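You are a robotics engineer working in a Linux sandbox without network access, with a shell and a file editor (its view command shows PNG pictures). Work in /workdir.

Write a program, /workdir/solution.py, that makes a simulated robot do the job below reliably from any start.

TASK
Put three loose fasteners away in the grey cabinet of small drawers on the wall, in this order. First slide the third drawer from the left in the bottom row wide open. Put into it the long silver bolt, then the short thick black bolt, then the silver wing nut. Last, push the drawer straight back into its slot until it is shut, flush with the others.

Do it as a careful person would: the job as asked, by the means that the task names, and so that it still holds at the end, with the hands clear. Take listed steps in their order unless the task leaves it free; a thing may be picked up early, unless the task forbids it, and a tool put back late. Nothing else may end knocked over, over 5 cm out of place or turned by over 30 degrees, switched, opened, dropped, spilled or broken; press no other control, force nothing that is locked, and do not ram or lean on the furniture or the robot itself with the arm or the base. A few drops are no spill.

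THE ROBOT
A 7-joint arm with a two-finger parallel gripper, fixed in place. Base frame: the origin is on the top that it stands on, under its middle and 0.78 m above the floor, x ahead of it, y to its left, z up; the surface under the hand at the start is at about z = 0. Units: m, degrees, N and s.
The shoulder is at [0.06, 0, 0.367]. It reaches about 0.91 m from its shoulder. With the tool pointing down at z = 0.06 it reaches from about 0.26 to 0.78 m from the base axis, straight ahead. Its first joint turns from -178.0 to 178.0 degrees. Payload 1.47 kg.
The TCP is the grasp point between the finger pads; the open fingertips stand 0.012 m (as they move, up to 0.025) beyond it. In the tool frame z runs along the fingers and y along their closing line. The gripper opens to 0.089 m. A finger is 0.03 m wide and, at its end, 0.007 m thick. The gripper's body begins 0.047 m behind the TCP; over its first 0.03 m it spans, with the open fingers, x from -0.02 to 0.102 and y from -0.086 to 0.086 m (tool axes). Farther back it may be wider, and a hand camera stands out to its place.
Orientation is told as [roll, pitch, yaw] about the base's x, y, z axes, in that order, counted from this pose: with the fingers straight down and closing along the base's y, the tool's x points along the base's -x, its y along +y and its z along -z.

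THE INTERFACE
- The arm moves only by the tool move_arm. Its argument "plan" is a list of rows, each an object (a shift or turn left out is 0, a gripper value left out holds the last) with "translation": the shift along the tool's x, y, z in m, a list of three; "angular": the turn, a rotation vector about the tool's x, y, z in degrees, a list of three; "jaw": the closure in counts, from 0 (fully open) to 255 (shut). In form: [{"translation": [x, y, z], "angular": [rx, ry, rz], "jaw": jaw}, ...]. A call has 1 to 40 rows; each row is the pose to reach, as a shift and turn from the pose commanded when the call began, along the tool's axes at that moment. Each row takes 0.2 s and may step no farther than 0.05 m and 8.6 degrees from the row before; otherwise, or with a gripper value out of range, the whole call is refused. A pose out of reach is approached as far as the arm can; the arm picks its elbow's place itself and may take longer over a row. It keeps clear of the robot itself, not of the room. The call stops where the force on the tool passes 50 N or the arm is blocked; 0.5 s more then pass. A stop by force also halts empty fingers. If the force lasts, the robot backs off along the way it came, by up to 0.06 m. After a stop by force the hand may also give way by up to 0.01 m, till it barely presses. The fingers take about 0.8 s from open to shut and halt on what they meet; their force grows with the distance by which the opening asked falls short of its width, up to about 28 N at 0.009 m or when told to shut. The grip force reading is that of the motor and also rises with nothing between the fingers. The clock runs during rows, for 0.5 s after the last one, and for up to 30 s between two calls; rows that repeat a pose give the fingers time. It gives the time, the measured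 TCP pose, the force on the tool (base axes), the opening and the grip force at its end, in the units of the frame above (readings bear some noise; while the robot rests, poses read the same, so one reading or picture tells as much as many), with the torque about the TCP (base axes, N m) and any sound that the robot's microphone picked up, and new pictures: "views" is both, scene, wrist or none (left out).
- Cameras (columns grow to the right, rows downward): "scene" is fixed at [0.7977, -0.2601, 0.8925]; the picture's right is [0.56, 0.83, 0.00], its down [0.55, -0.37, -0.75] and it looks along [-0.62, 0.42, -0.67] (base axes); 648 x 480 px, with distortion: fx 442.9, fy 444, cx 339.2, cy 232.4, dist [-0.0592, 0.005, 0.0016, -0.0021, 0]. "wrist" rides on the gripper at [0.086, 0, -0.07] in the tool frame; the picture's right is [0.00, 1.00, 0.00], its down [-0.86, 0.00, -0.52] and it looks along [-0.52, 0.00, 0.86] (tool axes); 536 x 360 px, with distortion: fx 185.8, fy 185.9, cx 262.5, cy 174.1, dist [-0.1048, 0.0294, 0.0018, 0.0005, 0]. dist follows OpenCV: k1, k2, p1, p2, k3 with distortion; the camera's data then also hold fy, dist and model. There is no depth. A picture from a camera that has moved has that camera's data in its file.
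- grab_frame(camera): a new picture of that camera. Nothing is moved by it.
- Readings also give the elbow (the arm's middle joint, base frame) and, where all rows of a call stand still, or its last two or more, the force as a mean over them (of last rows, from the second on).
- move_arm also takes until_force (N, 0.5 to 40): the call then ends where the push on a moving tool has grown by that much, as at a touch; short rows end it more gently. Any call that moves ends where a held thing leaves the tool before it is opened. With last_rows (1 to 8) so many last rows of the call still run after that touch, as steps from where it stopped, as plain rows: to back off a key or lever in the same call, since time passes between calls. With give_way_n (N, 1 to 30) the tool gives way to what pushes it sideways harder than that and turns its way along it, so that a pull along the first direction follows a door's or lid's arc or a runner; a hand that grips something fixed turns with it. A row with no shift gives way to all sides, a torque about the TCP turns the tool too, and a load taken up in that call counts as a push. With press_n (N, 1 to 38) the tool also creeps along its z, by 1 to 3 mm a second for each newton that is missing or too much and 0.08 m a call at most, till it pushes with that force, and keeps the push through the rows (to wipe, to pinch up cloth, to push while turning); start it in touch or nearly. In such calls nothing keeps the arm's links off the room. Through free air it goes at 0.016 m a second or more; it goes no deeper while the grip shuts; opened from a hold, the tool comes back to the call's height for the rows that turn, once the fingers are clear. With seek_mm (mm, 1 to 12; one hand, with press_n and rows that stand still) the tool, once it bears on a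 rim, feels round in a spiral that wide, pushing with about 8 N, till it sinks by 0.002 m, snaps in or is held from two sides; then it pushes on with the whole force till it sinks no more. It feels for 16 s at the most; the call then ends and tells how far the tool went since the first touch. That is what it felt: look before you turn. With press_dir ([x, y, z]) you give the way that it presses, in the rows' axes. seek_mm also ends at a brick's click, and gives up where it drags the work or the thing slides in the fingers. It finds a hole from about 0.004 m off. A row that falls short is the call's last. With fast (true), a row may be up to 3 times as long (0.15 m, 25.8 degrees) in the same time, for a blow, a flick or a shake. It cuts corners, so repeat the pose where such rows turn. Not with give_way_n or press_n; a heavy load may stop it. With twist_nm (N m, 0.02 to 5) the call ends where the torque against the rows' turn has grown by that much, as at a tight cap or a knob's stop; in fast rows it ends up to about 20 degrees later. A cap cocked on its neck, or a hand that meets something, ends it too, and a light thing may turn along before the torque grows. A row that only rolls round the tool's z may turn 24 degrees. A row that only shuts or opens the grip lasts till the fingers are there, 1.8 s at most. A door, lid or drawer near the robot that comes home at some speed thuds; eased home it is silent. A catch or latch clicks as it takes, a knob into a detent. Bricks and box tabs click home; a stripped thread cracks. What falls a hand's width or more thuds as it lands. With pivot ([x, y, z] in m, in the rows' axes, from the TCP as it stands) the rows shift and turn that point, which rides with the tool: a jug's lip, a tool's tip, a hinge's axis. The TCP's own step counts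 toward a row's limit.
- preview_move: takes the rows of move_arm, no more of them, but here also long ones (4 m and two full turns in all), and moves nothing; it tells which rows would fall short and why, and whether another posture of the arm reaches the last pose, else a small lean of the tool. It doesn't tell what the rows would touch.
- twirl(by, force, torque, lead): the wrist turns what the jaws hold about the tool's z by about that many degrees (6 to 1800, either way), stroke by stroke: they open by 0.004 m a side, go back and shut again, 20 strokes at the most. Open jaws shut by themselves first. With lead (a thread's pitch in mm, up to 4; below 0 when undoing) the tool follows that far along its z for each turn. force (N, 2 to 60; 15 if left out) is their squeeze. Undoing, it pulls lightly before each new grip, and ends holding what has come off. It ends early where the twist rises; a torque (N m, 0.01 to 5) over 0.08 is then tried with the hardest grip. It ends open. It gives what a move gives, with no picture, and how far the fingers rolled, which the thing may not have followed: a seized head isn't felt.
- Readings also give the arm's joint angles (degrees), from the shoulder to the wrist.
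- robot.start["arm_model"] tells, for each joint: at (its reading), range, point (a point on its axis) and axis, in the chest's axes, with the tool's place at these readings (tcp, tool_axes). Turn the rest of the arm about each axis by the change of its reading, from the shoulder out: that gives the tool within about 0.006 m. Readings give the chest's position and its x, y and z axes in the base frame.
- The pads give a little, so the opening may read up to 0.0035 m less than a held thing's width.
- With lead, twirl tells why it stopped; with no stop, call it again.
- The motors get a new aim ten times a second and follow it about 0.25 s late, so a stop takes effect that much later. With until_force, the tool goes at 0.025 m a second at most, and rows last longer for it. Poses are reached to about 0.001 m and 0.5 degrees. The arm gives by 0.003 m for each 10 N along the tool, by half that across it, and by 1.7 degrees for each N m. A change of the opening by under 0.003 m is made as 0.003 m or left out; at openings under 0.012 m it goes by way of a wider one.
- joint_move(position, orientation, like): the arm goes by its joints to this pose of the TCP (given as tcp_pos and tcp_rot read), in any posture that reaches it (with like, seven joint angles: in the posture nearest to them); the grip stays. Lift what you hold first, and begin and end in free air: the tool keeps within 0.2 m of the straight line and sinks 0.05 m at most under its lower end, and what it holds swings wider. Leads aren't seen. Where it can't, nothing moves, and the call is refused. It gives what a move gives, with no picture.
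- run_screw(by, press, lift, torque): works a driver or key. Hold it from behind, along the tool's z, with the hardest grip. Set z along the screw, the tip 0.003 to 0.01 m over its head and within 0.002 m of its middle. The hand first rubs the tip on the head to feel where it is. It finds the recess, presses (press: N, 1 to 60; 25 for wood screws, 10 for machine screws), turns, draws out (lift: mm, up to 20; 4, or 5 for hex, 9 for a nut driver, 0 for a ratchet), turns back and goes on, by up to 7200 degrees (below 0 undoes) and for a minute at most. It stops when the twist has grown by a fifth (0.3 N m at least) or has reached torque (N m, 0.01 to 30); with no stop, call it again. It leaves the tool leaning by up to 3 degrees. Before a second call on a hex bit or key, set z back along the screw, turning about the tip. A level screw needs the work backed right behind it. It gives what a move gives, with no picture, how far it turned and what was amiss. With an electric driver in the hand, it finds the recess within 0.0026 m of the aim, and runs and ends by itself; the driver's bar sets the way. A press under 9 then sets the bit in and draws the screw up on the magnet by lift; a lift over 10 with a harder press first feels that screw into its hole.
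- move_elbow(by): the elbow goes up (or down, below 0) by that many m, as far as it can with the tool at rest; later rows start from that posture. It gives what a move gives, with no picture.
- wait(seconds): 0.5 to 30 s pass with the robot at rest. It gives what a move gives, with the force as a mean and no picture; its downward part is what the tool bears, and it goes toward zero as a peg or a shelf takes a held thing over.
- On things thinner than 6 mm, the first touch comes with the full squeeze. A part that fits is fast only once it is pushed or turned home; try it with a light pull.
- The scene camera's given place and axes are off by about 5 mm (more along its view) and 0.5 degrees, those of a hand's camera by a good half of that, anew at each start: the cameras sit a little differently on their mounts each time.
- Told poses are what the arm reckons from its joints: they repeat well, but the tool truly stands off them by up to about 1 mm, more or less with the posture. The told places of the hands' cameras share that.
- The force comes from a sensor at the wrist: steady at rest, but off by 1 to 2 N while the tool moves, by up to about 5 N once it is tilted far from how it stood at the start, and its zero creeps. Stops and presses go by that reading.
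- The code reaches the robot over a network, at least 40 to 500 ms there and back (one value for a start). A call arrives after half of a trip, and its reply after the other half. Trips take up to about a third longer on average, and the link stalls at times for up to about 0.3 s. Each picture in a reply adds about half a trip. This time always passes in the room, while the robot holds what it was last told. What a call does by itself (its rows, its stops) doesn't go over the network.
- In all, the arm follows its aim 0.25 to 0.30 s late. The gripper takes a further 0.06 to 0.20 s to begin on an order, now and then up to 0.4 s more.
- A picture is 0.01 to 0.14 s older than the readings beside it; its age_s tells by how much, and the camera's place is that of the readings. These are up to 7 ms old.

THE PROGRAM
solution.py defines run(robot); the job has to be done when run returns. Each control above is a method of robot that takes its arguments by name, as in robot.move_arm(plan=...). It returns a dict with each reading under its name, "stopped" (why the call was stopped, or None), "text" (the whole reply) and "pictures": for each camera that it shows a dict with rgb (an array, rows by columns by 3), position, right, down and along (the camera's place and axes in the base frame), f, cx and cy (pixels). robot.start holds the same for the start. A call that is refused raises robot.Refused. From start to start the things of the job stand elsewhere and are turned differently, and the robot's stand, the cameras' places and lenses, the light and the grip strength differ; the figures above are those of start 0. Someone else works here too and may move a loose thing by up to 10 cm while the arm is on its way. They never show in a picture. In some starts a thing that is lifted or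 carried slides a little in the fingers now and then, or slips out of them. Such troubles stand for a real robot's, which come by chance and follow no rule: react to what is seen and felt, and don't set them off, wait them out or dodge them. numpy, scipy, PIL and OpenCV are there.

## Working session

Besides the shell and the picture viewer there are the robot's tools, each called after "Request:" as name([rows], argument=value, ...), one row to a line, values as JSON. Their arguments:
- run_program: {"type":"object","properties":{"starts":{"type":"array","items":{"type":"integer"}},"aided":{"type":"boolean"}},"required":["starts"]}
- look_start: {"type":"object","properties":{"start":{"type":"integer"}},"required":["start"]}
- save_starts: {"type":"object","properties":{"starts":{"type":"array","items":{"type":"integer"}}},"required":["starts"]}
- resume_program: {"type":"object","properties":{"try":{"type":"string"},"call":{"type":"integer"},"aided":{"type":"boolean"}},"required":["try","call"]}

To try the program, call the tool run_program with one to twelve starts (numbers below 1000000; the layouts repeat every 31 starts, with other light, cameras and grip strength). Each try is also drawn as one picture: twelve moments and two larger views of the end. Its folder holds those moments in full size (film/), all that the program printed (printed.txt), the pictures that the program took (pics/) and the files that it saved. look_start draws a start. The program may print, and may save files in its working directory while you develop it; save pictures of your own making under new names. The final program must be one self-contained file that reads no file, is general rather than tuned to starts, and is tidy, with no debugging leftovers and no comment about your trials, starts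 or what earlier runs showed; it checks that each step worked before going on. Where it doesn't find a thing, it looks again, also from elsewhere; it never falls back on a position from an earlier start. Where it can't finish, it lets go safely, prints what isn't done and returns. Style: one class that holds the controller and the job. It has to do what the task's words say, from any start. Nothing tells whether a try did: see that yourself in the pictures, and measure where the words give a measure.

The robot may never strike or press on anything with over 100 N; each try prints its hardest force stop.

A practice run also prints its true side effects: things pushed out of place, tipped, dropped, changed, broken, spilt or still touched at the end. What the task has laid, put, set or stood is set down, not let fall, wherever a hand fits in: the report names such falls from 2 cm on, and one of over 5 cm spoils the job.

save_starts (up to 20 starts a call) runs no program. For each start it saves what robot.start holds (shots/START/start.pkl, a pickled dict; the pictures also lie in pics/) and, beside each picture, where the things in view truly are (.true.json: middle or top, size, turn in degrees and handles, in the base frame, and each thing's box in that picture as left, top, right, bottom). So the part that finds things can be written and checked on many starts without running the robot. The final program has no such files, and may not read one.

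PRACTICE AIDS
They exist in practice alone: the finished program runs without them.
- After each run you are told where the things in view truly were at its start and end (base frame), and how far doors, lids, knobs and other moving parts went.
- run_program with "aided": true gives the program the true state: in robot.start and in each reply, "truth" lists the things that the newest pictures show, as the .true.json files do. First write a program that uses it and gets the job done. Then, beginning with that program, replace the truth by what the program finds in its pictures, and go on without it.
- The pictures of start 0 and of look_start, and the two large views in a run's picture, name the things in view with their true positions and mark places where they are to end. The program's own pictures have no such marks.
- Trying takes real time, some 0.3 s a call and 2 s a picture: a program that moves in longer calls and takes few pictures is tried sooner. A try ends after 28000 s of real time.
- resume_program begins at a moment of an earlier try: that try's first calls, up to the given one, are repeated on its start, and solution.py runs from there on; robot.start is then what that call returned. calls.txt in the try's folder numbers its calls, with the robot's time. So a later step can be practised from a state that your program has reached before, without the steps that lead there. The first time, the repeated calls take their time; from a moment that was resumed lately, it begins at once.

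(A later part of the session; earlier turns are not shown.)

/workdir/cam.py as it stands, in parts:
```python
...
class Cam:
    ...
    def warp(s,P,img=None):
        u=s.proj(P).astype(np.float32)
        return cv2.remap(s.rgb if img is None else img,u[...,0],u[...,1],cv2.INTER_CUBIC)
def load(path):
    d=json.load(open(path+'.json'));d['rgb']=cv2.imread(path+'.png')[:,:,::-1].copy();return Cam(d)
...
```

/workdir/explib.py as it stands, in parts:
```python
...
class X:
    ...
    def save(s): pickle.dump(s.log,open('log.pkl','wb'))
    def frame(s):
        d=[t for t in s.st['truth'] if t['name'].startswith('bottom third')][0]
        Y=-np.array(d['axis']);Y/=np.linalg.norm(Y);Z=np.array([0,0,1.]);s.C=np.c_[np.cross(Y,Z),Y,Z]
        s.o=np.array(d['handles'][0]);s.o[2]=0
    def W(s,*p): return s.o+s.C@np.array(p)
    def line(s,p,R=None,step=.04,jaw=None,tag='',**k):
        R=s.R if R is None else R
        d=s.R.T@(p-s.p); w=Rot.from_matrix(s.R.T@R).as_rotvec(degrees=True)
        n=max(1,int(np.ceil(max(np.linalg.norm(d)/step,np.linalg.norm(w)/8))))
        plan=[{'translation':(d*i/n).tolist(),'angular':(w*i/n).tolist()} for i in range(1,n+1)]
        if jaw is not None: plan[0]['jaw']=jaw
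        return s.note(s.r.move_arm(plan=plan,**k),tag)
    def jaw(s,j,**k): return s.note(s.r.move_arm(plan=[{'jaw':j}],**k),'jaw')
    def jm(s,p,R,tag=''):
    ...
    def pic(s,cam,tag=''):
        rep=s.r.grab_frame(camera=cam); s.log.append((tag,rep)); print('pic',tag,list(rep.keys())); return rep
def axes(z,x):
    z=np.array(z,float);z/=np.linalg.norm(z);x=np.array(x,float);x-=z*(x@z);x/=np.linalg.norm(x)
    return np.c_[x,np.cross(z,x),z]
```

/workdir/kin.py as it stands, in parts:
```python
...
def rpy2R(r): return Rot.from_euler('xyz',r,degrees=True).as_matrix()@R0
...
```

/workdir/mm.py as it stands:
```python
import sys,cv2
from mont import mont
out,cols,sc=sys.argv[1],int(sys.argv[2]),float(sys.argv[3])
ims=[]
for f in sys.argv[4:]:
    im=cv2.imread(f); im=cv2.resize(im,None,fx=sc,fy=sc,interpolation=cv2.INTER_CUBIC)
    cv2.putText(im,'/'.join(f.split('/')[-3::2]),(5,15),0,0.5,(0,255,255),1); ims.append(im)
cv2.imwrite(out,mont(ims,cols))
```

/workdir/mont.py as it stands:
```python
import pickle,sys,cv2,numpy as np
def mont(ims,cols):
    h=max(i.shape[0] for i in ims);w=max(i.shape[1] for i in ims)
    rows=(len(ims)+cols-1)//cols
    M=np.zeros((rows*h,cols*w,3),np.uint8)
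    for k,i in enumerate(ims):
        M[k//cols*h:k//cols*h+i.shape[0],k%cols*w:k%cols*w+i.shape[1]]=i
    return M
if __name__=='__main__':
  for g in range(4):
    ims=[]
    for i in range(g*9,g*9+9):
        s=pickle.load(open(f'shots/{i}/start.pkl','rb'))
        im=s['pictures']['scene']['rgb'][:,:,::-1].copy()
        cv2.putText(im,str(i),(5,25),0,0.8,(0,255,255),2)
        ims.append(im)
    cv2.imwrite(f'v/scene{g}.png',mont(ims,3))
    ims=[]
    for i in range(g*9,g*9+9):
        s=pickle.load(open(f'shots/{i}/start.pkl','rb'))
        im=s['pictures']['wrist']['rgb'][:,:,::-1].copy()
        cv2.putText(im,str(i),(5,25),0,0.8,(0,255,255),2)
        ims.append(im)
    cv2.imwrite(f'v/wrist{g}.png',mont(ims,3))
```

View /workdir/v/a.png

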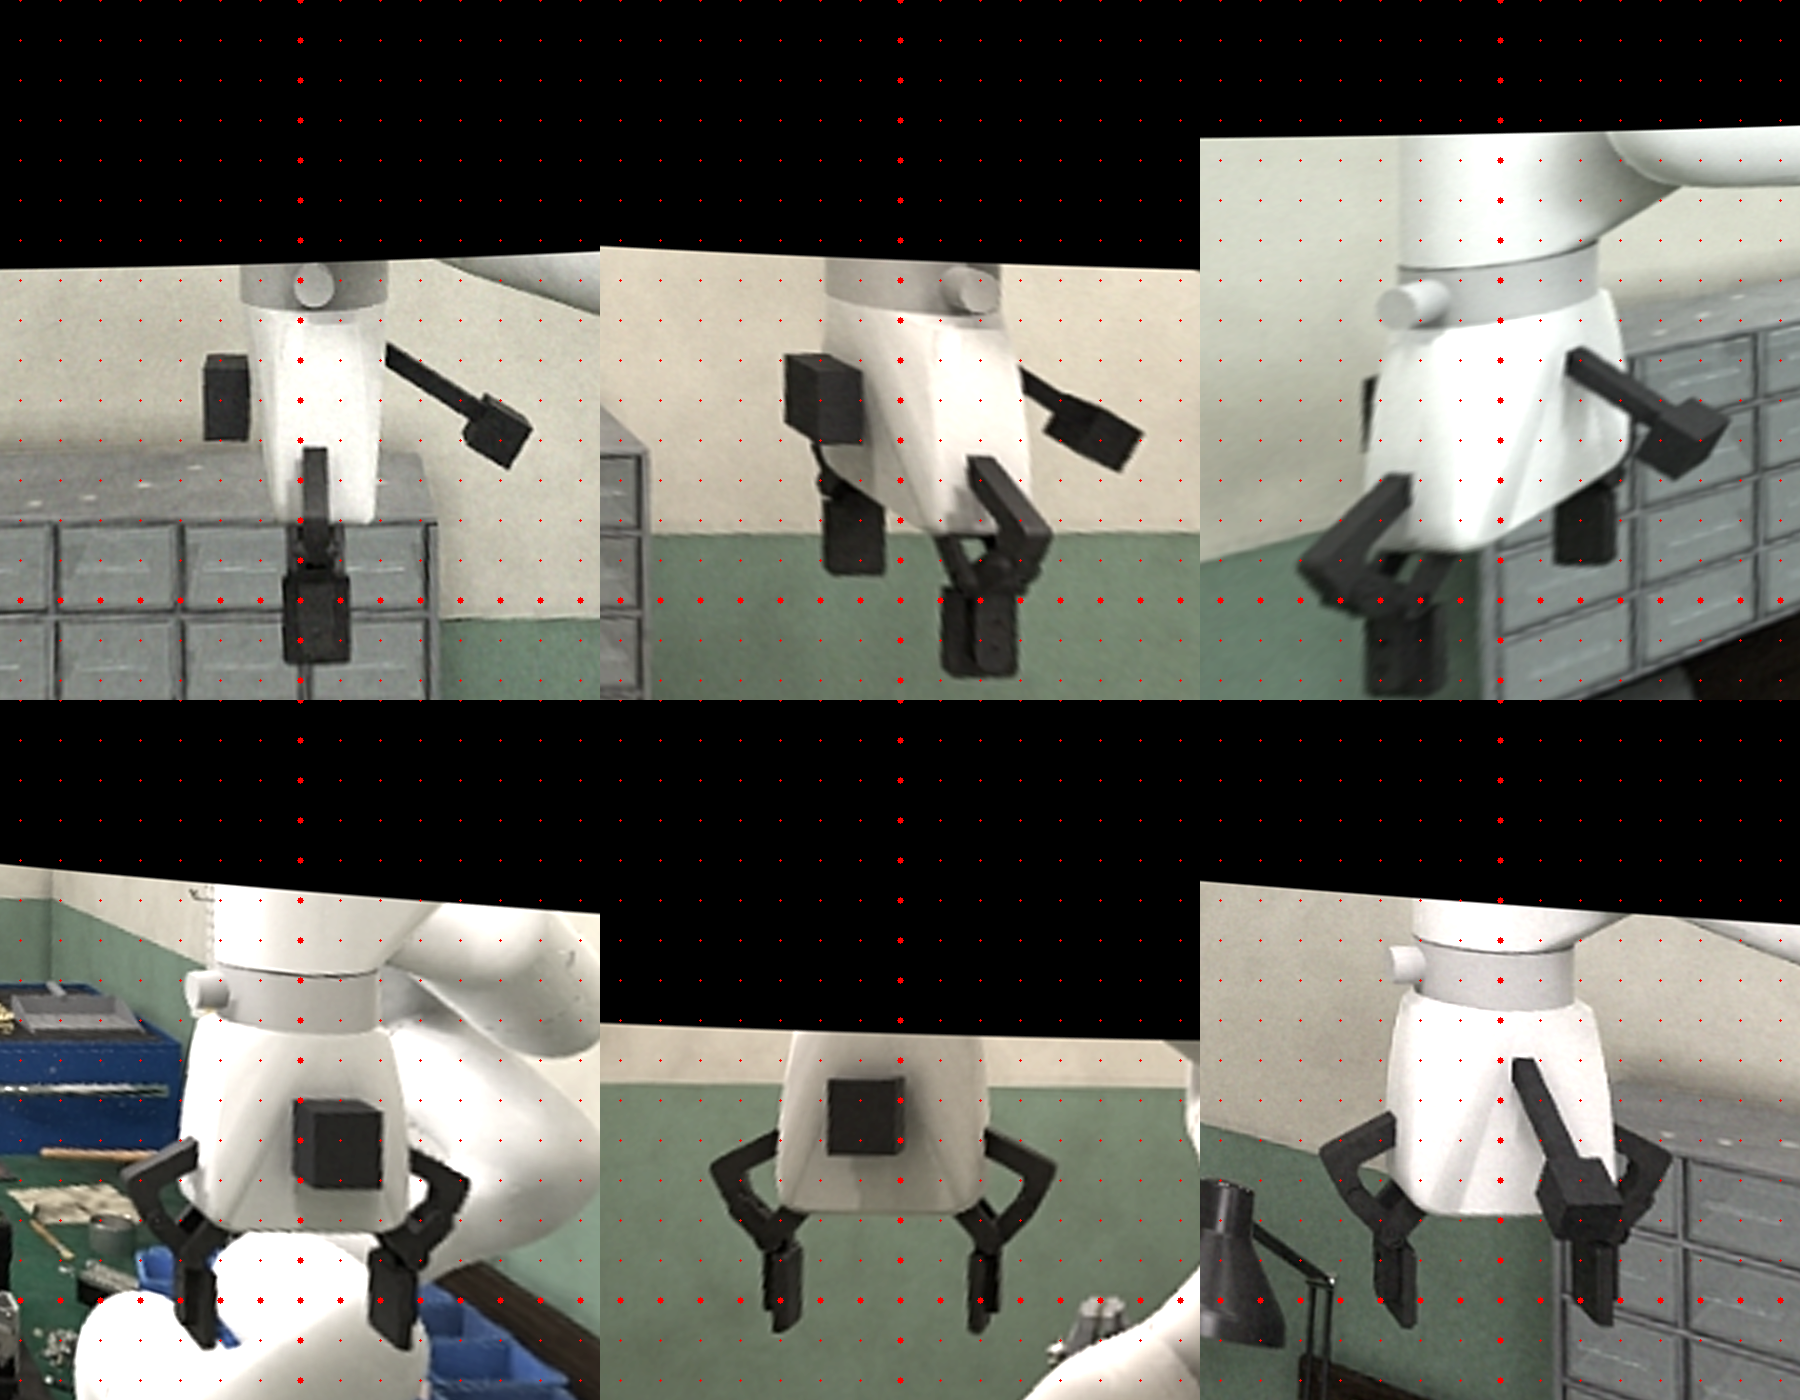

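```bash
cd /workdir; cat > e2.py <<'E'
def run(robot):
    s=X(robot); s.frame()
    try:
        def fw(pitch): 
            a=np.radians(pitch); return s.C@axes([0,np.cos(a),-np.sin(a)],[0,0,1])
        def dn(tilt,xdir): 
            a=np.radians(tilt); return s.C@axes([0,np.sin(a),-np.cos(a)],xdir)
        c=s.st['pictures']['scene']
        p=c['position']+.42*c['along']-.06*c['down']+.1*c['right']
        d=p-c['position'];d/=np.linalg.norm(d)
        s.jm(p,axes(np.cross(d,c['right']),d),'g1'); s.pic('scene','g1')
        s.jaw(200,views='both')
        s.jaw(225,views='both')
        s.jaw(255,views='both')
        s.jm(s.W(-.0,-.15,.36),fw(10),'view1')
        s.line(s.W(0,-.04,.264),fw(10),jaw=45,views='both',tag='pre')
        s.line(s.W(0,.01,.264),fw(10),views='both',tag='touch',until_force=4,step=.004)
        s.line(s.p-s.C[:,1]*.009,fw(10),tag='back')
        s.jaw(255,views='both')
        p0=s.p.copy()
        s.line(p0-s.C[:,1]*.05,fw(10),step=.005,views='both',tag='pull')
        s.line(p0-s.C[:,1]*.11,fw(10),step=.005,views='both',tag='pull')
        s.line(p0-s.C[:,1]*.135,fw(10),step=.002,views='both',tag='pull',until_force=8)
        s.jaw(45,views='both')
        s.line(s.p-s.C[:,1]*.04,views='both',tag='away')
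        s.line(s.W(0,-.17,.36),fw(20),views='both',tag='up')
        s.jm(s.W(0,-.10,.42),dn(12,[0,-1,0]),'over'); s.pic('wrist');s.pic('scene')
        s.line(s.W(0,-.075,.33),views='both',jaw=215,tag='over2')
        s.line(s.W(0,-.055,.235),step=.004,until_force=3,views='both',tag='in')
        s.line(s.W(0,-.075,.35),views='both',tag='out')
        s.line(s.W(0,-.25,.35),dn(0,[0,-1,0]),jaw=0,views='both',tag='out')
        for t in s.st['truth']:
            if t['name'] in('bolt','black bolt','wing nut'):
                p=np.array(t['centre']);
                s.line(np.r_[p[:2],.16],views='wrist',tag=t['name'])
                s.line(np.r_[p[:2],.045],views='wrist',tag=t['name'])
    finally: s.save()
E
cat kin.py explib.py e2.py > solution.py
```

```text
(no output)
```

Request:
run_program(starts=[27], aided=true)

```text
start 27: the program ran to its end; ended at 56 s after 29 calls; force stops 0; side effects: none; picture: runs/005_start27/film.png
truly, at the start (base frame, m): bottom third small parts cabinet drawer middle [0.518, 0.551, 0.249], slid to 0.0 (shut 0.0, open 0.125); bolt middle [0.529, 0.069, 0.009], turned -64.0 degrees; black bolt middle [0.595, 0.059, 0.008], turned -89.0 degrees; wing nut middle [0.606, -0.055, 0.01], turned -75.0 degrees; drill lever middle [0.195, 0.286, 0.263], turned to -0.0 degrees (shut 0.0, open 72.0)
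truly, at the end (base frame, m): bottom third small parts cabinet drawer middle [0.518, 0.427, 0.249], slid to 0.1239 (shut 0.0, open 0.125); bolt middle [0.529, 0.069, 0.009], turned -64.0 degrees; black bolt middle [0.595, 0.059, 0.008], turned -89.0 degrees; wing nut middle [0.606, -0.055, 0.01], turned -75.0 degrees; job card middle [0.685, 0.155, 0.001], turned -6.0 degrees; inspection stamp middle [0.64, 0.27, 0.031], turned 23.0 degrees; ink pad middle [0.735, 0.275, 0.008], turned 0.0 degrees; measuring jug middle [0.862, 0.171, 0.065], turned -50.0 degrees; digital scale middle [0.425, 0.245, 0.009], turned 0.0 degrees; drill chip middle [0.299, 0.134, 0.002], turned 51.0 degrees; ultrasonic bath timer knob middle [0.694, 0.346, 0.032], turned to 0.0 degrees (shut 0.0, open 270.0); soap cup middle [0.828, 0.305, 0.035], turned -12.0 degrees; aluminium blank middle [0.275, 0.245, 0.006], turned 14.0 degrees
truly, parts that move: bottom third small parts cabinet drawer slides from 0 (shut) to 125 (open) mm: 0 at the start, 0 to 124.8 on the way, 123.9 at the end; drill lever turns from 0 (shut) to 72 (open) degrees: -0 at the start, -0 to -0 on the way, -0 at the end; second third small parts cabinet drawer slides from 0 (shut) to 125 (open) mm: 0 at the start, 0 to 0 on the way, 0 at the end; third third small parts cabinet drawer slides from 0 (shut) to 125 (open) mm: 0 at the start, 0 to 0 on the way, 0 at the end; second second small parts cabinet drawer slides from 0 (shut) to 125 (open) mm: 0 at the start, 0 to 0 on the way, 0 at the end; second right small parts cabinet drawer slides from 0 (shut) to 125 (open) mm: 0 at the start, 0 to 0 on the way, 0 at the end; third second small parts cabinet drawer slides from 0 (shut) to 125 (open) mm: 0 at the start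, 0 to 0 on the way, 0 at the end; third right small parts cabinet drawer slides from 0 (shut) to 125 (open) mm: 0 at the start, 0 to 0 on the way, 0 at the end
8.3, 16.3, -10.3, 126.9, 4.9, 37.4, 94.3] | elbow: [0.188, 0.033, 0.6339] | joints allow a turn about the tool's z of: [120.0, -310.0] | chest position: [0.0001, -0.0001, 0.367] | chest axes: [[1.0, 0.0, 0.0], [0.0, 1.0, 0.0], [0.0, 0.0, 1.0]]
--- bolt time_s: 50.5 | tcp_pos: [0.5301, 0.0698, 0.0451] | tcp_rot: [0.2, -0.1, 90.2] | contact_force: [0.1, 0.7, 0.5] | torque: [-0.11, 0.01, 0.0] | width: 0.0888 | gripper_force: 0.1 | joint angles: [16.0, 33.4, -6.6, 125.5, 10.2, 21.8, 90.8] | elbow: [0.259, 0.051, 0.583] | joints allow a turn about the tool's z of: [120.0, -320.0] | chest position: [0.0001, -0.0001, 0.367] | chest axes: [[1.0, 0.0, 0.0], [0.0, 1.0, 0.0], [0.0, 0.0, 1.0]]
--- black bolt time_s: 52.1 | tcp_pos: [0.594, 0.0587, 0.1606] | tcp_rot: [0.2, 0.0, 90.2] | contact_force: [0.0, 0.3, 0.4] | torque: [-0.05, 0.0, 0.0] | width: 0.0888 | gripper_force: 0.0 | joint angles: [16.0, 26.0, -10.4, 111.9, 6.8, 42.8, 91.4] | elbow: [0.2311, 0.0391, 0.608] | joints allow a turn about the tool's z of: [120.0, -310.0] | chest position: [0.0001, -0.0001, 0.367] | chest axes: [[1.0, 0.0, 0.0], [0.0, 1.0, 0.0], [0.0, 0.0, 1.0]]
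--- black bolt time_s: 53.5 | tcp_pos: [0.5954, 0.0597, 0.0444] | tcp_rot: [0.2, 0.0, 90.2] | contact_force: [0.3, 0.3, 0.3] | torque: [-0.05, 0.03, 0.01] | width: 0.0888 | gripper_force: 0.0 | joint angles: [14.2, 41.2, -7.7, 110.3, 10.5, 29.4, 88.9] | elbow: [0.2871, 0.05, 0.553] | joints allow a turn about the tool's z of: [120.0, -310.0] | chest position: [0.0001, -0.0001, 0.367] | chest axes: [[1.0, 0.0, 0.0], [0.0, 1.0, 0.0], [0.0, 0.0, 1.0]]
--- wing nut time_s: 55.1 | tcp_pos: [0.6046, -0.0551, 0.1606] | tcp_rot: [0.1, 0.0, 90.2] | contact_force: [0.0, 0.4, 0.2] | torque: [-0.06, 0.0, 0.0] | width: 0.0888 | gripper_force: 0.0 | joint angles: [5.6, 27.8, -12.3, 109.5, 8.3, 43.7, 78.4] | elbow: [0.2421, 0.0061, 0.6019] | joints allow a turn about the tool's z of: [130.0, -290.0] | chest position: [0.0001, -0.0001, 0.367] | chest axes: [[1.0, 0.0, 0.0], [0.0, 1.0, 0.0], [0.0, 0.0, 1.0]]
--- wing nut time_s: 56.3 | tcp_pos: [0.6075, -0.0553, 0.0449] | tcp_rot: [0.0, 0.1, 90.2] | contact_force: [0.2, 0.2, 0.4] | torque: [-0.05, 0.0, 0.0] | width: 0.0888 | gripper_force: 0.1 | joint angles: [3.4, 42.7, -9.3, 107.5, 12.2, 30.8, 75.8] | elbow: [0.2971, 0.0061, 0.5468] | joints allow a turn about the tool's z of: [130.0, -300.0] | chest position: [0.0001, -0.0001, 0.367] | chest axes: [[1.0, 0.0, 0.0], [0.0, 1.0, 0.0], [0.0, 0.0, 1.0]]
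```

```bash
cd /workdir; ls runs runs/005_start27/pics | head -80; sed -e 's/| chest position.*\]\]//' -e 's/| elbow: \[[^]]*\]//' -e 's/| joints allow[^|]*//' runs/005_start27/printed.txt | cut -c1-520
```

```text
runs:
003_start24
004_start27
005_start27

runs/005_start27/pics:
000_scene.json
000_scene.png
000_wrist.json
000_wrist.png
003_scene.json
003_scene.png
004_scene.json
004_scene.png
004_wrist.json
004_wrist.png
005_scene.json
005_scene.png
005_wrist.json
005_wrist.png
006_scene.json
006_scene.png
006_wrist.json
006_wrist.png
008_scene.json
008_scene.png
008_wrist.json
008_wrist.png
009_scene.json
009_scene.png
009_wrist.json
009_wrist.png
011_scene.json
011_scene.png
011_wrist.json
011_wrist.png
012_scene.json
012_scene.png
012_wrist.json
012_wrist.png
013_scene.json
013_scene.png
013_wrist.json
013_wrist.png
014_scene.json
014_scene.png
014_wrist.json
014_wrist.png
015_scene.json
015_scene.png
015_wrist.json
015_wrist.png
016_scene.json
016_scene.png
016_wrist.json
016_wrist.png
017_scene.json
017_scene.png
017_wrist.json
017_wrist.png
020_wrist.json
020_wrist.png
021_scene.json
021_scene.png
022_scene.json
022_scene.png
022_wrist.json
022_wrist.png
023_scene.json
023_scene.png
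023_wrist.json
023_wrist.png
024_scene.json
024_scene.png
024_wrist.json
024_wrist.png
025_scene.json
025_scene.png
025_wrist.json
025_wrist.png
--- start time_s: 0.0 | tcp_pos: [0.319, -0.0283, 0.5485] | tcp_rot: [0.0, 0.0, 0.0] | contact_force: [0.0, 0.0, 0.0] | torque: [0.0, 0.0, 0.0] | width: 0.0888 | gripper_force: 0.0 | joint angles: [-76.7, -50.5, 30.7, 109.0, 25.7, 114.9, 135.5]  
like [  2.  11.  -2.  63. -29. 100. -93.]
--- g1 time_s: 5.3 | tcp_pos: [0.5697, -0.1191, 0.6126] | tcp_rot: [7.3, -28.4, -94.7] | contact_force: [0.0, 0.1, -0.2] | torque: [-0.02, -0.03, 0.01] | width: 0.0888 | gripper_force: 0.0 | joint angles: [-2.1, 11.0, 3.6, 62.2, -30.1, 100.3, -93.0]  
pic g1 ['stopped', 'text', 'taken', 'truth', 'pictures']
--- jaw time_s: 7.0 | tcp_pos: [0.5698, -0.119, 0.6126] | tcp_rot: [7.3, -28.4, -94.8] | contact_force: [-0.1, 0.0, -0.2] | mean force: [-0.08, 0.06, -0.15] | torque: [-0.01, -0.03, 0.02] | width: 0.0192 | gripper_force: 0.0 | joint angles: [-2.1, 11.0, 3.6, 62.2, -30.1, 100.3, -92.9]  
--- jaw time_s: 8.2 | tcp_pos: [0.5698, -0.119, 0.6125] | tcp_rot: [7.3, -28.4, -94.8] | contact_force: [-0.1, 0.0, -0.1] | mean force: [-0.05, 0.07, -0.16] | torque: [0.0, -0.04, 0.02] | width: 0.0099 | gripper_force: 0.0 | joint angles: [-2.1, 11.0, 3.6, 62.2, -30.1, 100.3, -92.9]  
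--- jaw time_s: 9.7 | tcp_pos: [0.5698, -0.119, 0.6125] | tcp_rot: [7.3, -28.4, -94.8] | contact_force: [-0.1, 0.0, -0.2] | mean force: [-0.04, 0.02, -0.17] | torque: [0.0, -0.04, 0.02] | width: 0.0 | gripper_force: 21.0 | joint angles: [-2.1, 11.0, 3.6, 62.3, -30.1, 100.2, -92.9]  
like [  26.   13.  -15.  122.   93.   77. -134.]
--- view1 time_s: 13.0 | tcp_pos: [0.5181, 0.3179, 0.3599] | tcp_rot: [-1.3, 80.1, -91.2] | contact_force: [0.1, 0.5, 0.1] | torque: [-0.03, -0.01, -0.01] | width: 0.0 | gripper_force: 21.0 | joint angles: [21.5, 12.9, -10.6, 122.3, 92.4, 76.8, -133.8]  
--- pre time_s: 14.5 | tcp_pos: [0.5181, 0.4288, 0.2641] | tcp_rot: [0.6, 79.7, -89.5] | contact_force: [-0.1, 0.6, -0.1] | torque: [0.0, -0.02, -0.04] | width: 0.0733 | gripper_force: 0.0 | joint angles: [30.9, 29.6, -6.2, 113.8, 106.4, 69.0, -143.5]  
--- touch time_s: 17.1 | tcp_pos: [0.519, 0.4566, 0.2639] | tcp_rot: [0.9, 79.9, -89.1] | contact_force: [0.2, -0.4, 0.0] | torque: [0.03, 0.0, -0.01] | width: 0.0733 | gripper_force: 0.1 | joint angles: [32.5, 31.6, -4.6, 110.6, 108.2, 66.4, -142.8]  | stopped in row 10: the force on the tool changed by as much as was asked; the commanded pose now lies on the row's line, as far along as the tool got
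--- back time_s: 18.0 | tcp_pos: [0.5185, 0.4481, 0.2642] | tcp_rot: [0.4, 80.3, -89.7] | contact_force: [-0.1, 0.7, 0.0] | torque: [-0.02, -0.01, -0.05] | width: 0.0733 | gripper_force: 0.0 | joint angles: [31.7, 31.2, -4.8, 111.6, 107.9, 67.7, -143.3]  
--- jaw time_s: 19.7 | tcp_pos: [0.5186, 0.448, 0.2641] | tcp_rot: [0.4, 80.3, -89.8] | contact_force: [1.5, 0.4, 0.3] | mean force: [0.11, 0.69, 0.13] | torque: [-0.05, 0.31, 0.84] | width: 0.0557 | gripper_force: 27.6 | joint angles: [31.7, 31.1, -4.8, 111.7, 108.0, 67.6, -143.4]  
--- pull time_s: 22.4 | tcp_pos: [0.5186, 0.3975, 0.2639] | tcp_rot: [0.2, 79.9, -89.8] | contact_force: [-1.1, 1.0, 0.0] | torque: [-0.01, -0.33, -0.88] | width: 0.0557 | gripper_force: 28.0 | joint angles: [27.9, 28.1, -6.9, 116.6, 103.7, 71.8, -144.1]  
--- pull time_s: 25.4 | tcp_pos: [0.5184, 0.3381, 0.2639] | tcp_rot: [0.3, 79.9, -89.7] | contact_force: [-0.1, 0.9, -0.1] | torque: [0.01, -0.36, -0.49] | width: 0.0557 | gripper_force: 28.0 | joint angles: [23.1, 25.7, -9.7, 120.7, 98.5, 77.1, -145.3]  
--- pull time_s: 28.3 | tcp_pos: [0.5185, 0.3243, 0.2638] | tcp_rot: [-0.3, 79.9, -90.0] | contact_force: [-0.8, 1.6, -0.1] | torque: [0.02, -0.36, -0.56] | width: 0.0557 | gripper_force: 27.9 | joint angles: [21.8, 25.4, -10.4, 121.2, 96.9, 78.5, -145.3]  | stopped in row 11: the force on the tool changed by as much as was asked; the commanded pose now lies on the row's line, as far along as the tool got
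--- jaw time_s: 29.5 | tcp_pos: [0.5189, 0.3241, 0.265] | tcp_rot: [-0.2, 79.9, -90.0] | contact_force: [-0.2, 0.6, 0.0] | mean force: [-0.15, 0.84, -0.11] | torque: [-0.02, -0.01, -0.06] | width: 0.0736 | gripper_force: 0.0 | joint angles: [21.8, 25.3, -10.4, 121.2, 96.9, 78.5, -145.2]  
--- away time_s: 30.4 | tcp_pos: [0.5184, 0.2846, 0.2644] | tcp_rot: [-0.1, 79.9, -89.9] | contact_force: [-0.2, 0.4, 0.1] | torque: [-0.04, -0.01, -0.05] | width: 0.0736 | gripper_force: 0.1 | joint angles: [18.5, 24.5, -12.4, 122.7, 93.0, 82.0, -145.9]  
--- up time_s: 31.7 | tcp_pos: [0.5185, 0.2967, 0.3601] | tcp_rot: [-0.3, 70.3, -90.2] | contact_force: [0.0, 0.5, 0.1] | torque: [-0.04, 0.0, -0.03] | width: 0.0736 | gripper_force: 0.1 | joint angles: [23.1, 8.7, -12.4, 121.9, 82.6, 70.6, -126.9]  
like [ 35.  16.   0.  84.  10.  74. 123.]
--- over time_s: 37.5 | tcp_pos: [0.518, 0.3681, 0.4195] | tcp_rot: [0.1, -12.1, 89.7] | contact_force: [0.1, 0.3, 0.0] | torque: [-0.04, 0.01, 0.0] | width: 0.0736 | gripper_force: 0.1 | joint angles: [37.3, 15.9, -2.7, 83.9, 11.2, 73.6, 122.4]  
pic  ['stopped', 'text', 'taken', 'truth', 'pictures']
pic  ['stopped', 'text', 'taken', 'truth', 'pictures']
--- over2 time_s: 39.4 | tcp_pos: [0.5182, 0.3928, 0.3301] | tcp_rot: [0.1, -12.0, 89.9] | contact_force: [0.0, 0.2, 0.2] | torque: [-0.05, 0.0, 0.0] | width: 0.0136 | gripper_force: 0.1 | joint angles: [38.7, 20.2, -1.6, 92.5, 11.7, 60.5, 122.2]  
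--- in time_s: 44.3 | tcp_pos: [0.518, 0.408, 0.2587] | tcp_rot: [0.2, -12.0, 89.8] | contact_force: [0.6, 0.7, 0.9] | torque: [-0.07, 0.06, -0.02] | width: 0.0131 | gripper_force: 0.1 | joint angles: [37.2, 25.7, 2.0, 96.4, 11.0, 50.9, 122.6]  | stopped in row 21: the force on the tool changed by as much as was asked; the commanded pose now lies on the row's line, as far along as the tool got
--- out time_s: 45.5 | tcp_pos: [0.517, 0.3926, 0.3508] | tcp_rot: [0.0, -12.1, 89.8] | contact_force: [0.2, 0.5, 0.2] | torque: [-0.07, 0.03, 0.0] | width: 0.0136 | gripper_force: 0.2 | joint angles: [36.2, 19.3, 1.4, 90.5, 10.2, 63.2, 123.6]  
--- out time_s: 47.2 | tcp_pos: [0.5188, 0.2187, 0.3499] | tcp_rot: [0.1, -0.2, 90.2] | contact_force: [0.0, 0.5, 0.5] | torque: [-0.06, 0.0, 0.01] | width: 0.0888 | gripper_force: 0.0 | joint angles: [29.8, 6.6, -4.6, 105.3, 0.8, 68.2, 114.7]  
--- bolt time_s: 49.3 | tcp_pos: [0.53, 0.0669, 0.1602] | tcp_rot: [0.3, -0.1, 90.2] | contact_force: [0.0, 0.3, 0.2] | torque: [-0.07, 0.0, 0.0] | width: 0.0888 | gripper_force: 0.3 | joint angles: [18.3, 16.3, -10.3, 126.9, 4.9, 37.4, 94.3]  
--- bolt time_s: 50.5 | tcp_pos: [0.5301, 0.0698, 0.0451] | tcp_rot: [0.2, -0.1, 90.2] | contact_force: [0.1, 0.7, 0.5] | torque: [-0.11, 0.01, 0.0] | width: 0.0888 | gripper_force: 0.1 | joint angles: [16.0, 33.4, -6.6, 125.5, 10.2, 21.8, 90.8]  
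--- black bolt time_s: 52.1 | tcp_pos: [0.594, 0.0587, 0.1606] | tcp_rot: [0.2, 0.0, 90.2] | contact_force: [0.0, 0.3, 0.4] | torque: [-0.05, 0.0, 0.0] | width: 0.0888 | gripper_force: 0.0 | joint angles: [16.0, 26.0, -10.4, 111.9, 6.8, 42.8, 91.4]  
--- black bolt time_s: 53.5 | tcp_pos: [0.5954, 0.0597, 0.0444] | tcp_rot: [0.2, 0.0, 90.2] | contact_force: [0.3, 0.3, 0.3] | torque: [-0.05, 0.03, 0.01] | width: 0.0888 | gripper_force: 0.0 | joint angles: [14.2, 41.2, -7.7, 110.3, 10.5, 29.4, 88.9]  
--- wing nut time_s: 55.1 | tcp_pos: [0.6046, -0.0551, 0.1606] | tcp_rot: [0.1, 0.0, 90.2] | contact_force: [0.0, 0.4, 0.2] | torque: [-0.06, 0.0, 0.0] | width: 0.0888 | gripper_force: 0.0 | joint angles: [5.6, 27.8, -12.3, 109.5, 8.3, 43.7, 78.4]  
--- wing nut time_s: 56.3 | tcp_pos: [0.6075, -0.0553, 0.0449] | tcp_rot: [0.0, 0.1, 90.2] | contact_force: [0.2, 0.2, 0.4] | torque: [-0.05, 0.0, 0.0] | width: 0.0888 | gripper_force: 0.1 | joint angles: [3.4, 42.7, -9.3, 107.5, 12.2, 30.8, 75.8]  
```

View /workdir/runs/005_start27/film.png

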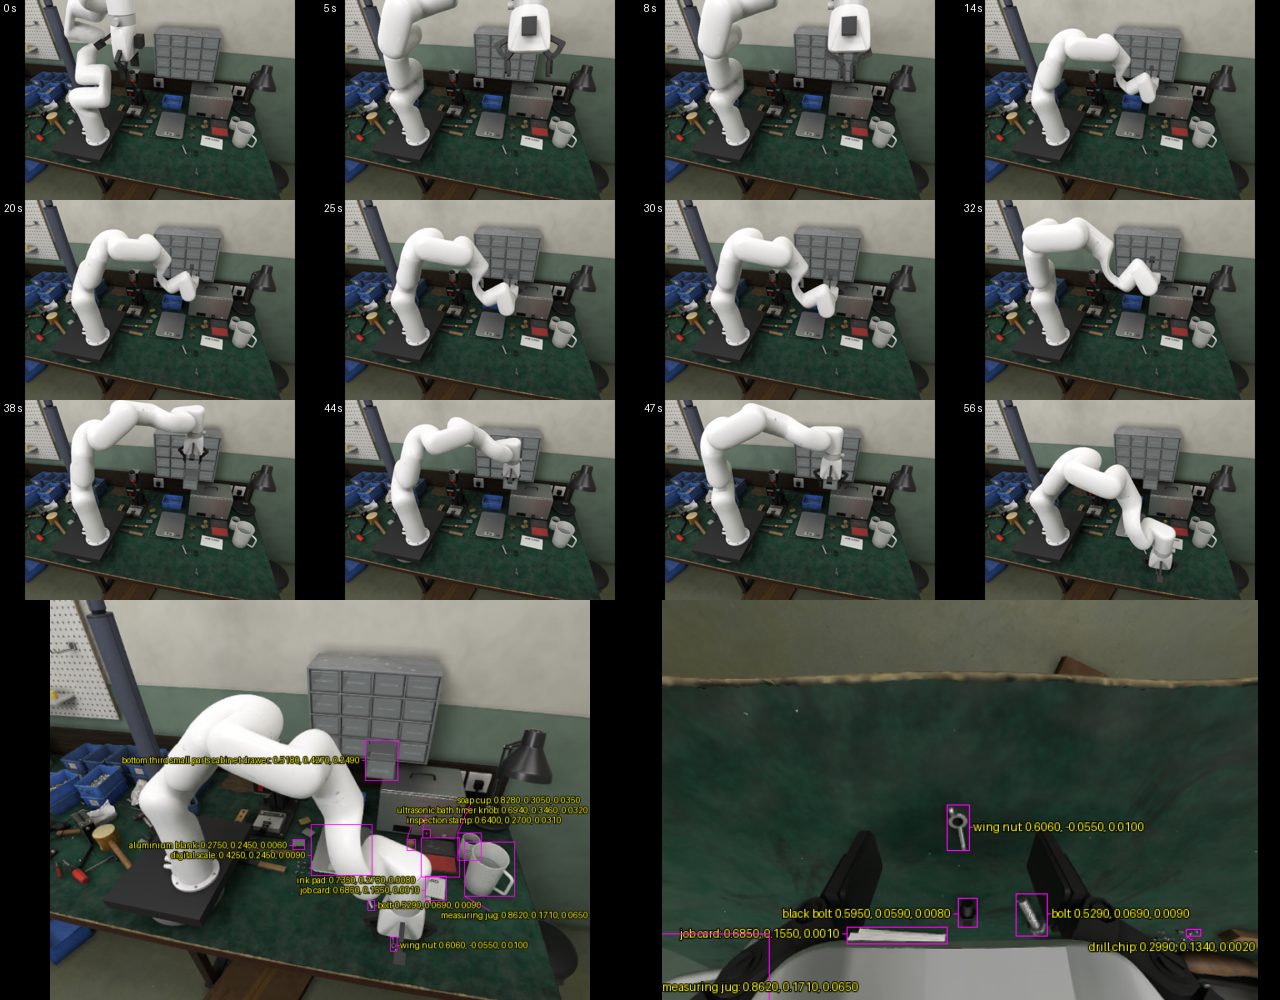

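```bash
cd /workdir; P=runs/005_start27/pics; ls $P | tail -20; python3 mm.py v/a.png 2 1.7 $P/011_wrist.png $P/016_wrist.png $P/017_wrist.png $P/020_wrist.png $P/022_wrist.png $P/023_wrist.png
cat > t3.py <<'E'
from cam import *
from kin import *
from mont import mont
L=pickle.load(open('runs/005_start27/log.pkl','rb'))
ims=[]
for tag,s in L[3:6]:
    c=Cam(s['pictures']['scene']);R=rpy2R(s['tcp_rot']);p=np.array(s['tcp_pos'])
    A,Z=np.meshgrid(np.arange(-.075,.075,.00025),np.arange(-.11,.04,.00025))
    P=p+A[...,None]*R[:,1]+Z[...,None]*R[:,2]
    im=cv2.convertScaleAbs(c.warp(P)[:,:,::-1].copy(),alpha=1.8)
    for a in np.arange(-.07,.075,.01):
        for z in np.arange(-.1,.04,.01): cv2.circle(im,(int(round((a+.075)/.00025)),int(round((z+.11)/.00025))),3 if abs(a)<1e-6 or abs(z)<1e-6 else 1,(0,0,255),-1)
    ims.append(im)
cv2.imwrite('v/b.png',mont(ims,3))
E
python3 t3.py
```

```text
024_scene.json
024_scene.png
024_wrist.json
024_wrist.png
025_scene.json
025_scene.png
025_wrist.json
025_wrist.png
026_wrist.json
026_wrist.png
027_wrist.json
027_wrist.png
028_wrist.json
028_wrist.png
029_wrist.json
029_wrist.png
031_wrist.json
031_wrist.png
032_wrist.json
032_wrist.png
```

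View /workdir/v/a.png

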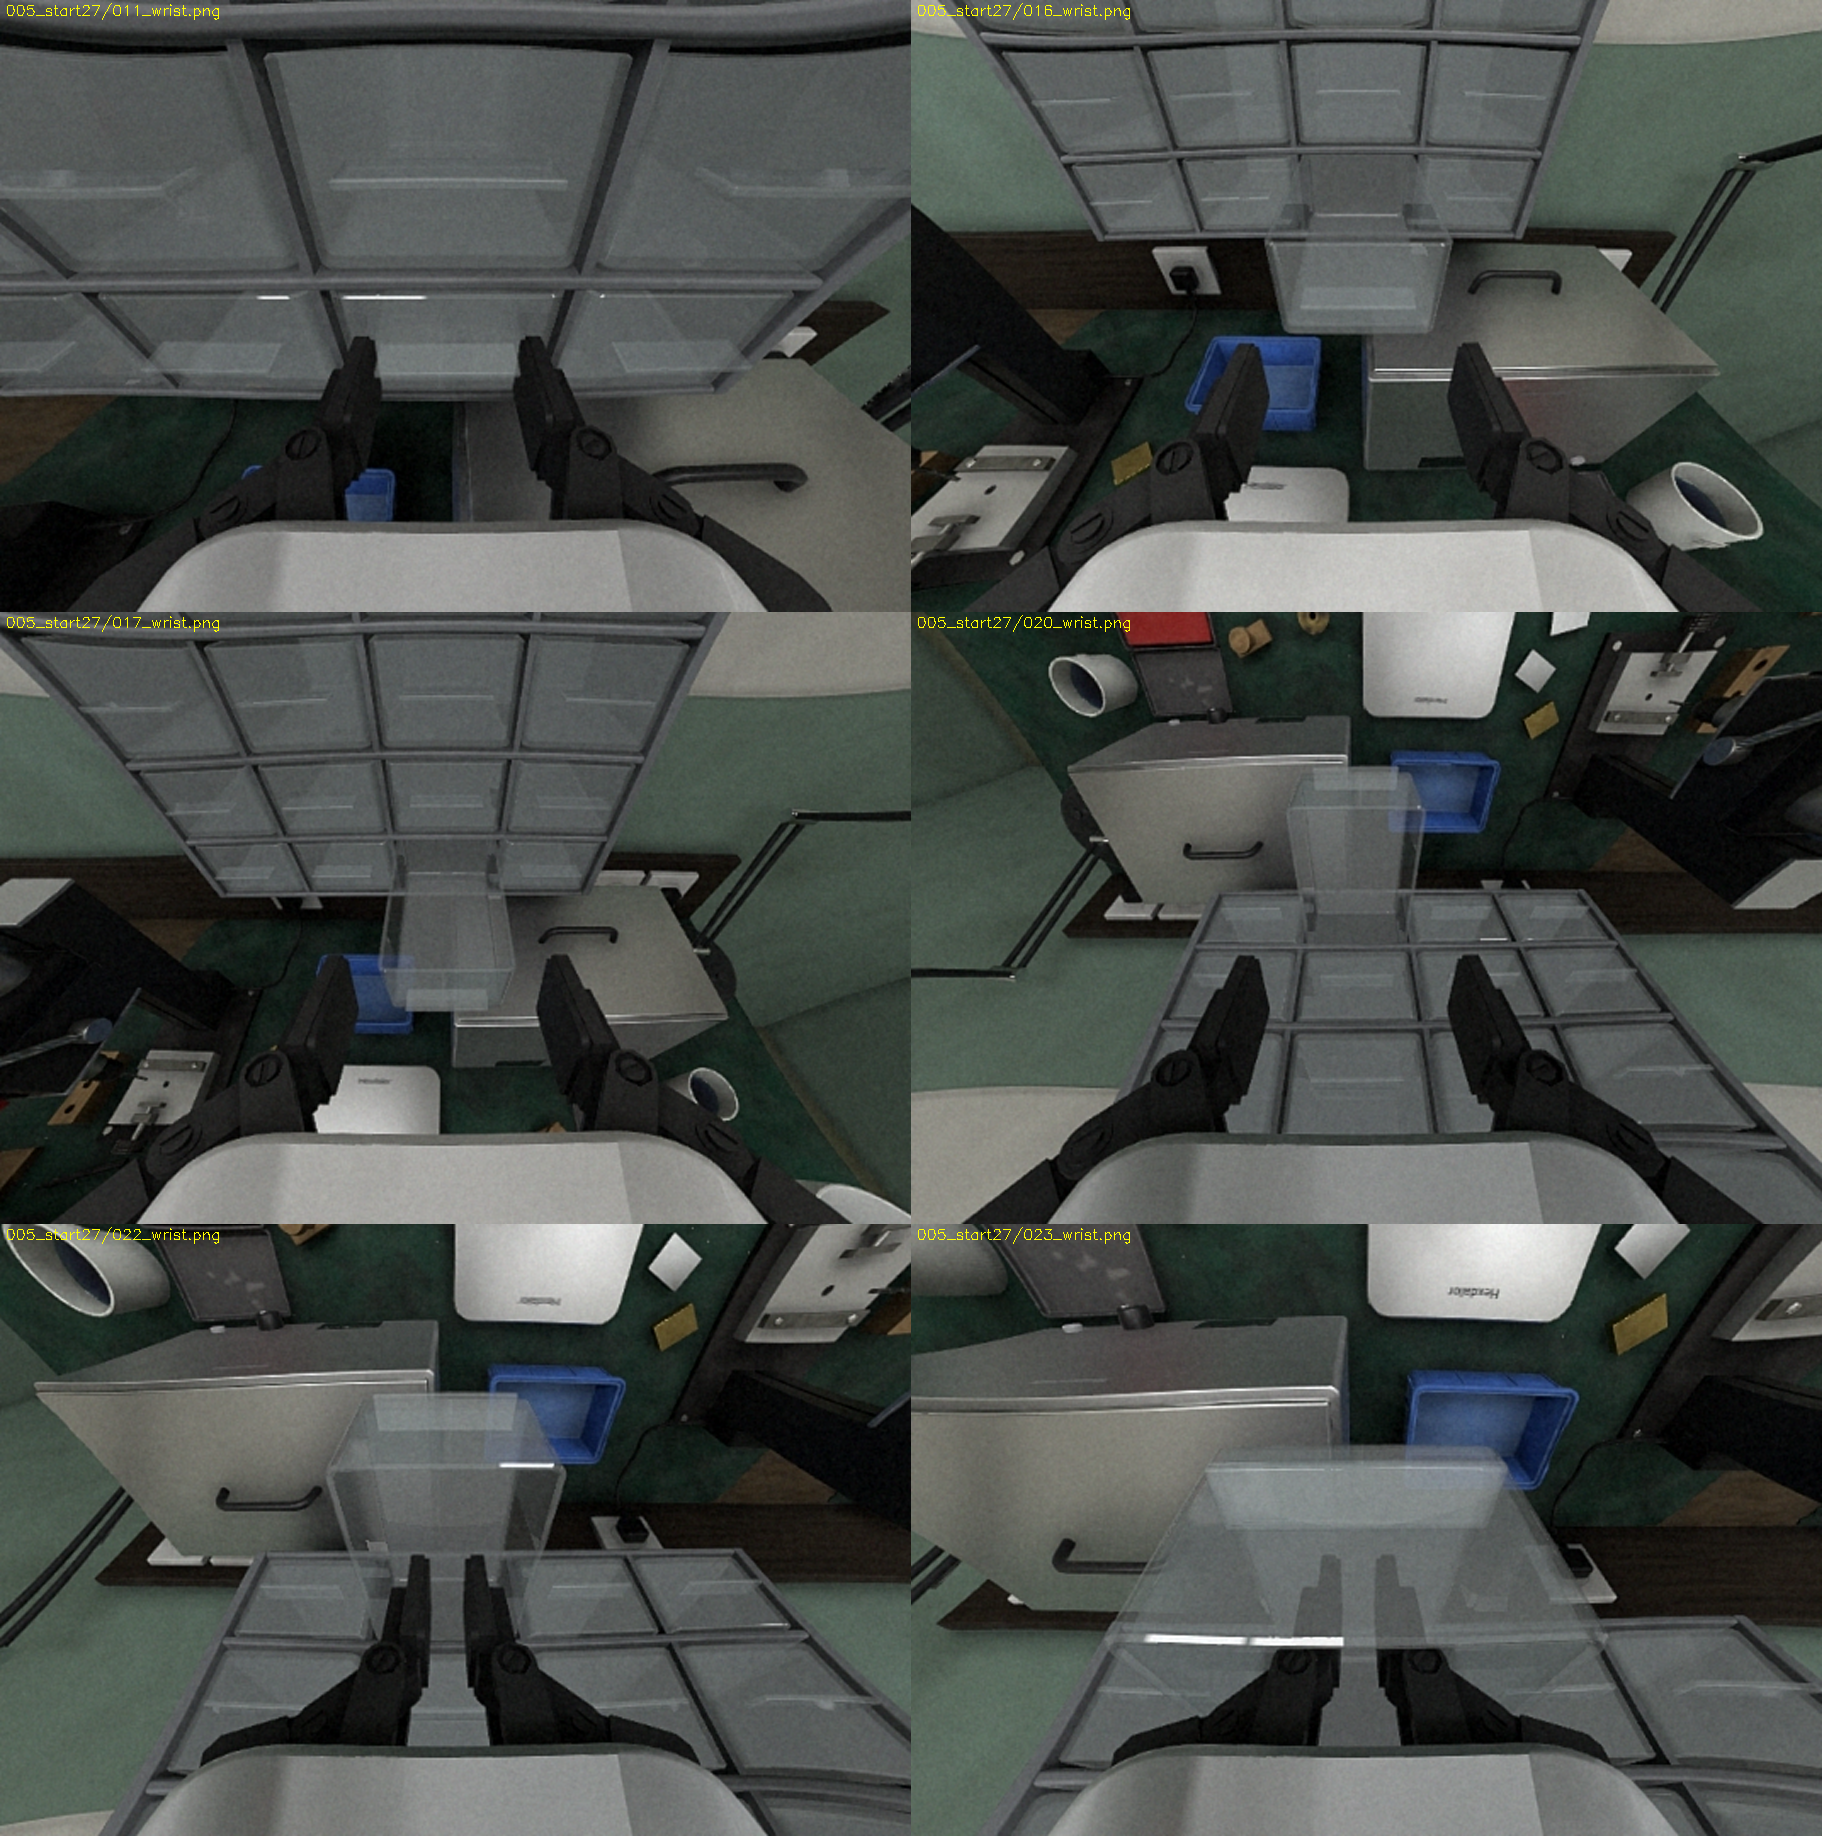

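View /workdir/v/b.png

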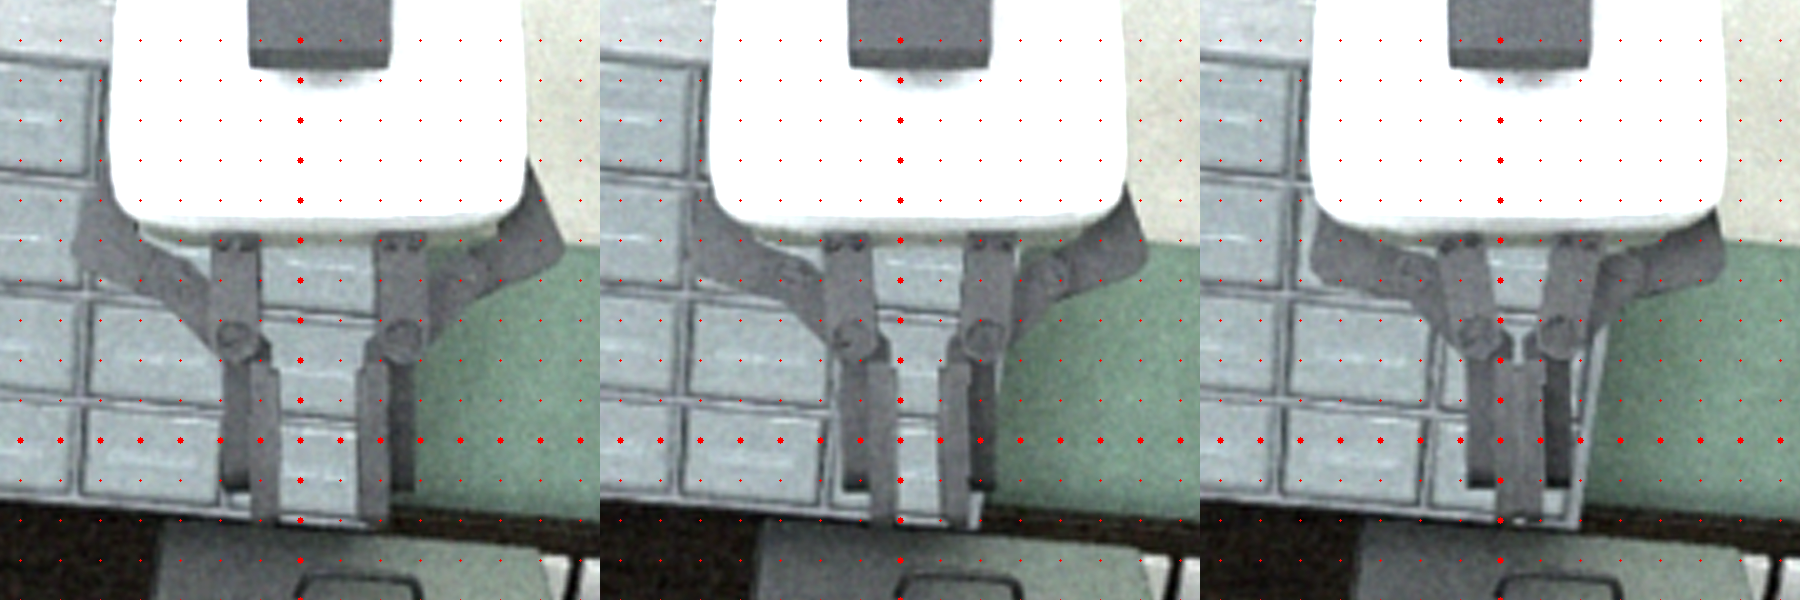

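```bash
cd /workdir; cat > t4.py <<'E'
from cam import *
from mont import mont
T={'bolt':(.529,.069),'black':(.595,.059),'wing':(.606,-.055)}
ims=[]
for n,ks in (('bolt',('025','026','027','029')),('black',('026','027','028','029')),('wing',('026','029','031','032'))):
  for k in ks:
    c=load(f'runs/005_start27/pics/{k}_wrist')
    X,Y=np.meshgrid(np.arange(-.045,.045,.0002),np.arange(.045,-.045,-.0002))
    im=cv2.convertScaleAbs(c.warp(np.stack([X+T[n][0],Y+T[n][1],X*0+.007],-1))[:,:,::-1].copy(),alpha=1.8)
    for a in range(25,450,50):
        for b in range(25,450,50): cv2.circle(im,(a,b),1,(0,0,255),-1)
    cv2.putText(im,f'{k} {c.o.round(3)}',(5,15),0,.5,(0,255,255));ims.append(im)
cv2.imwrite('v/a.png',mont(ims,4))
E
python3 t4.py
```

```text
(no output)
```

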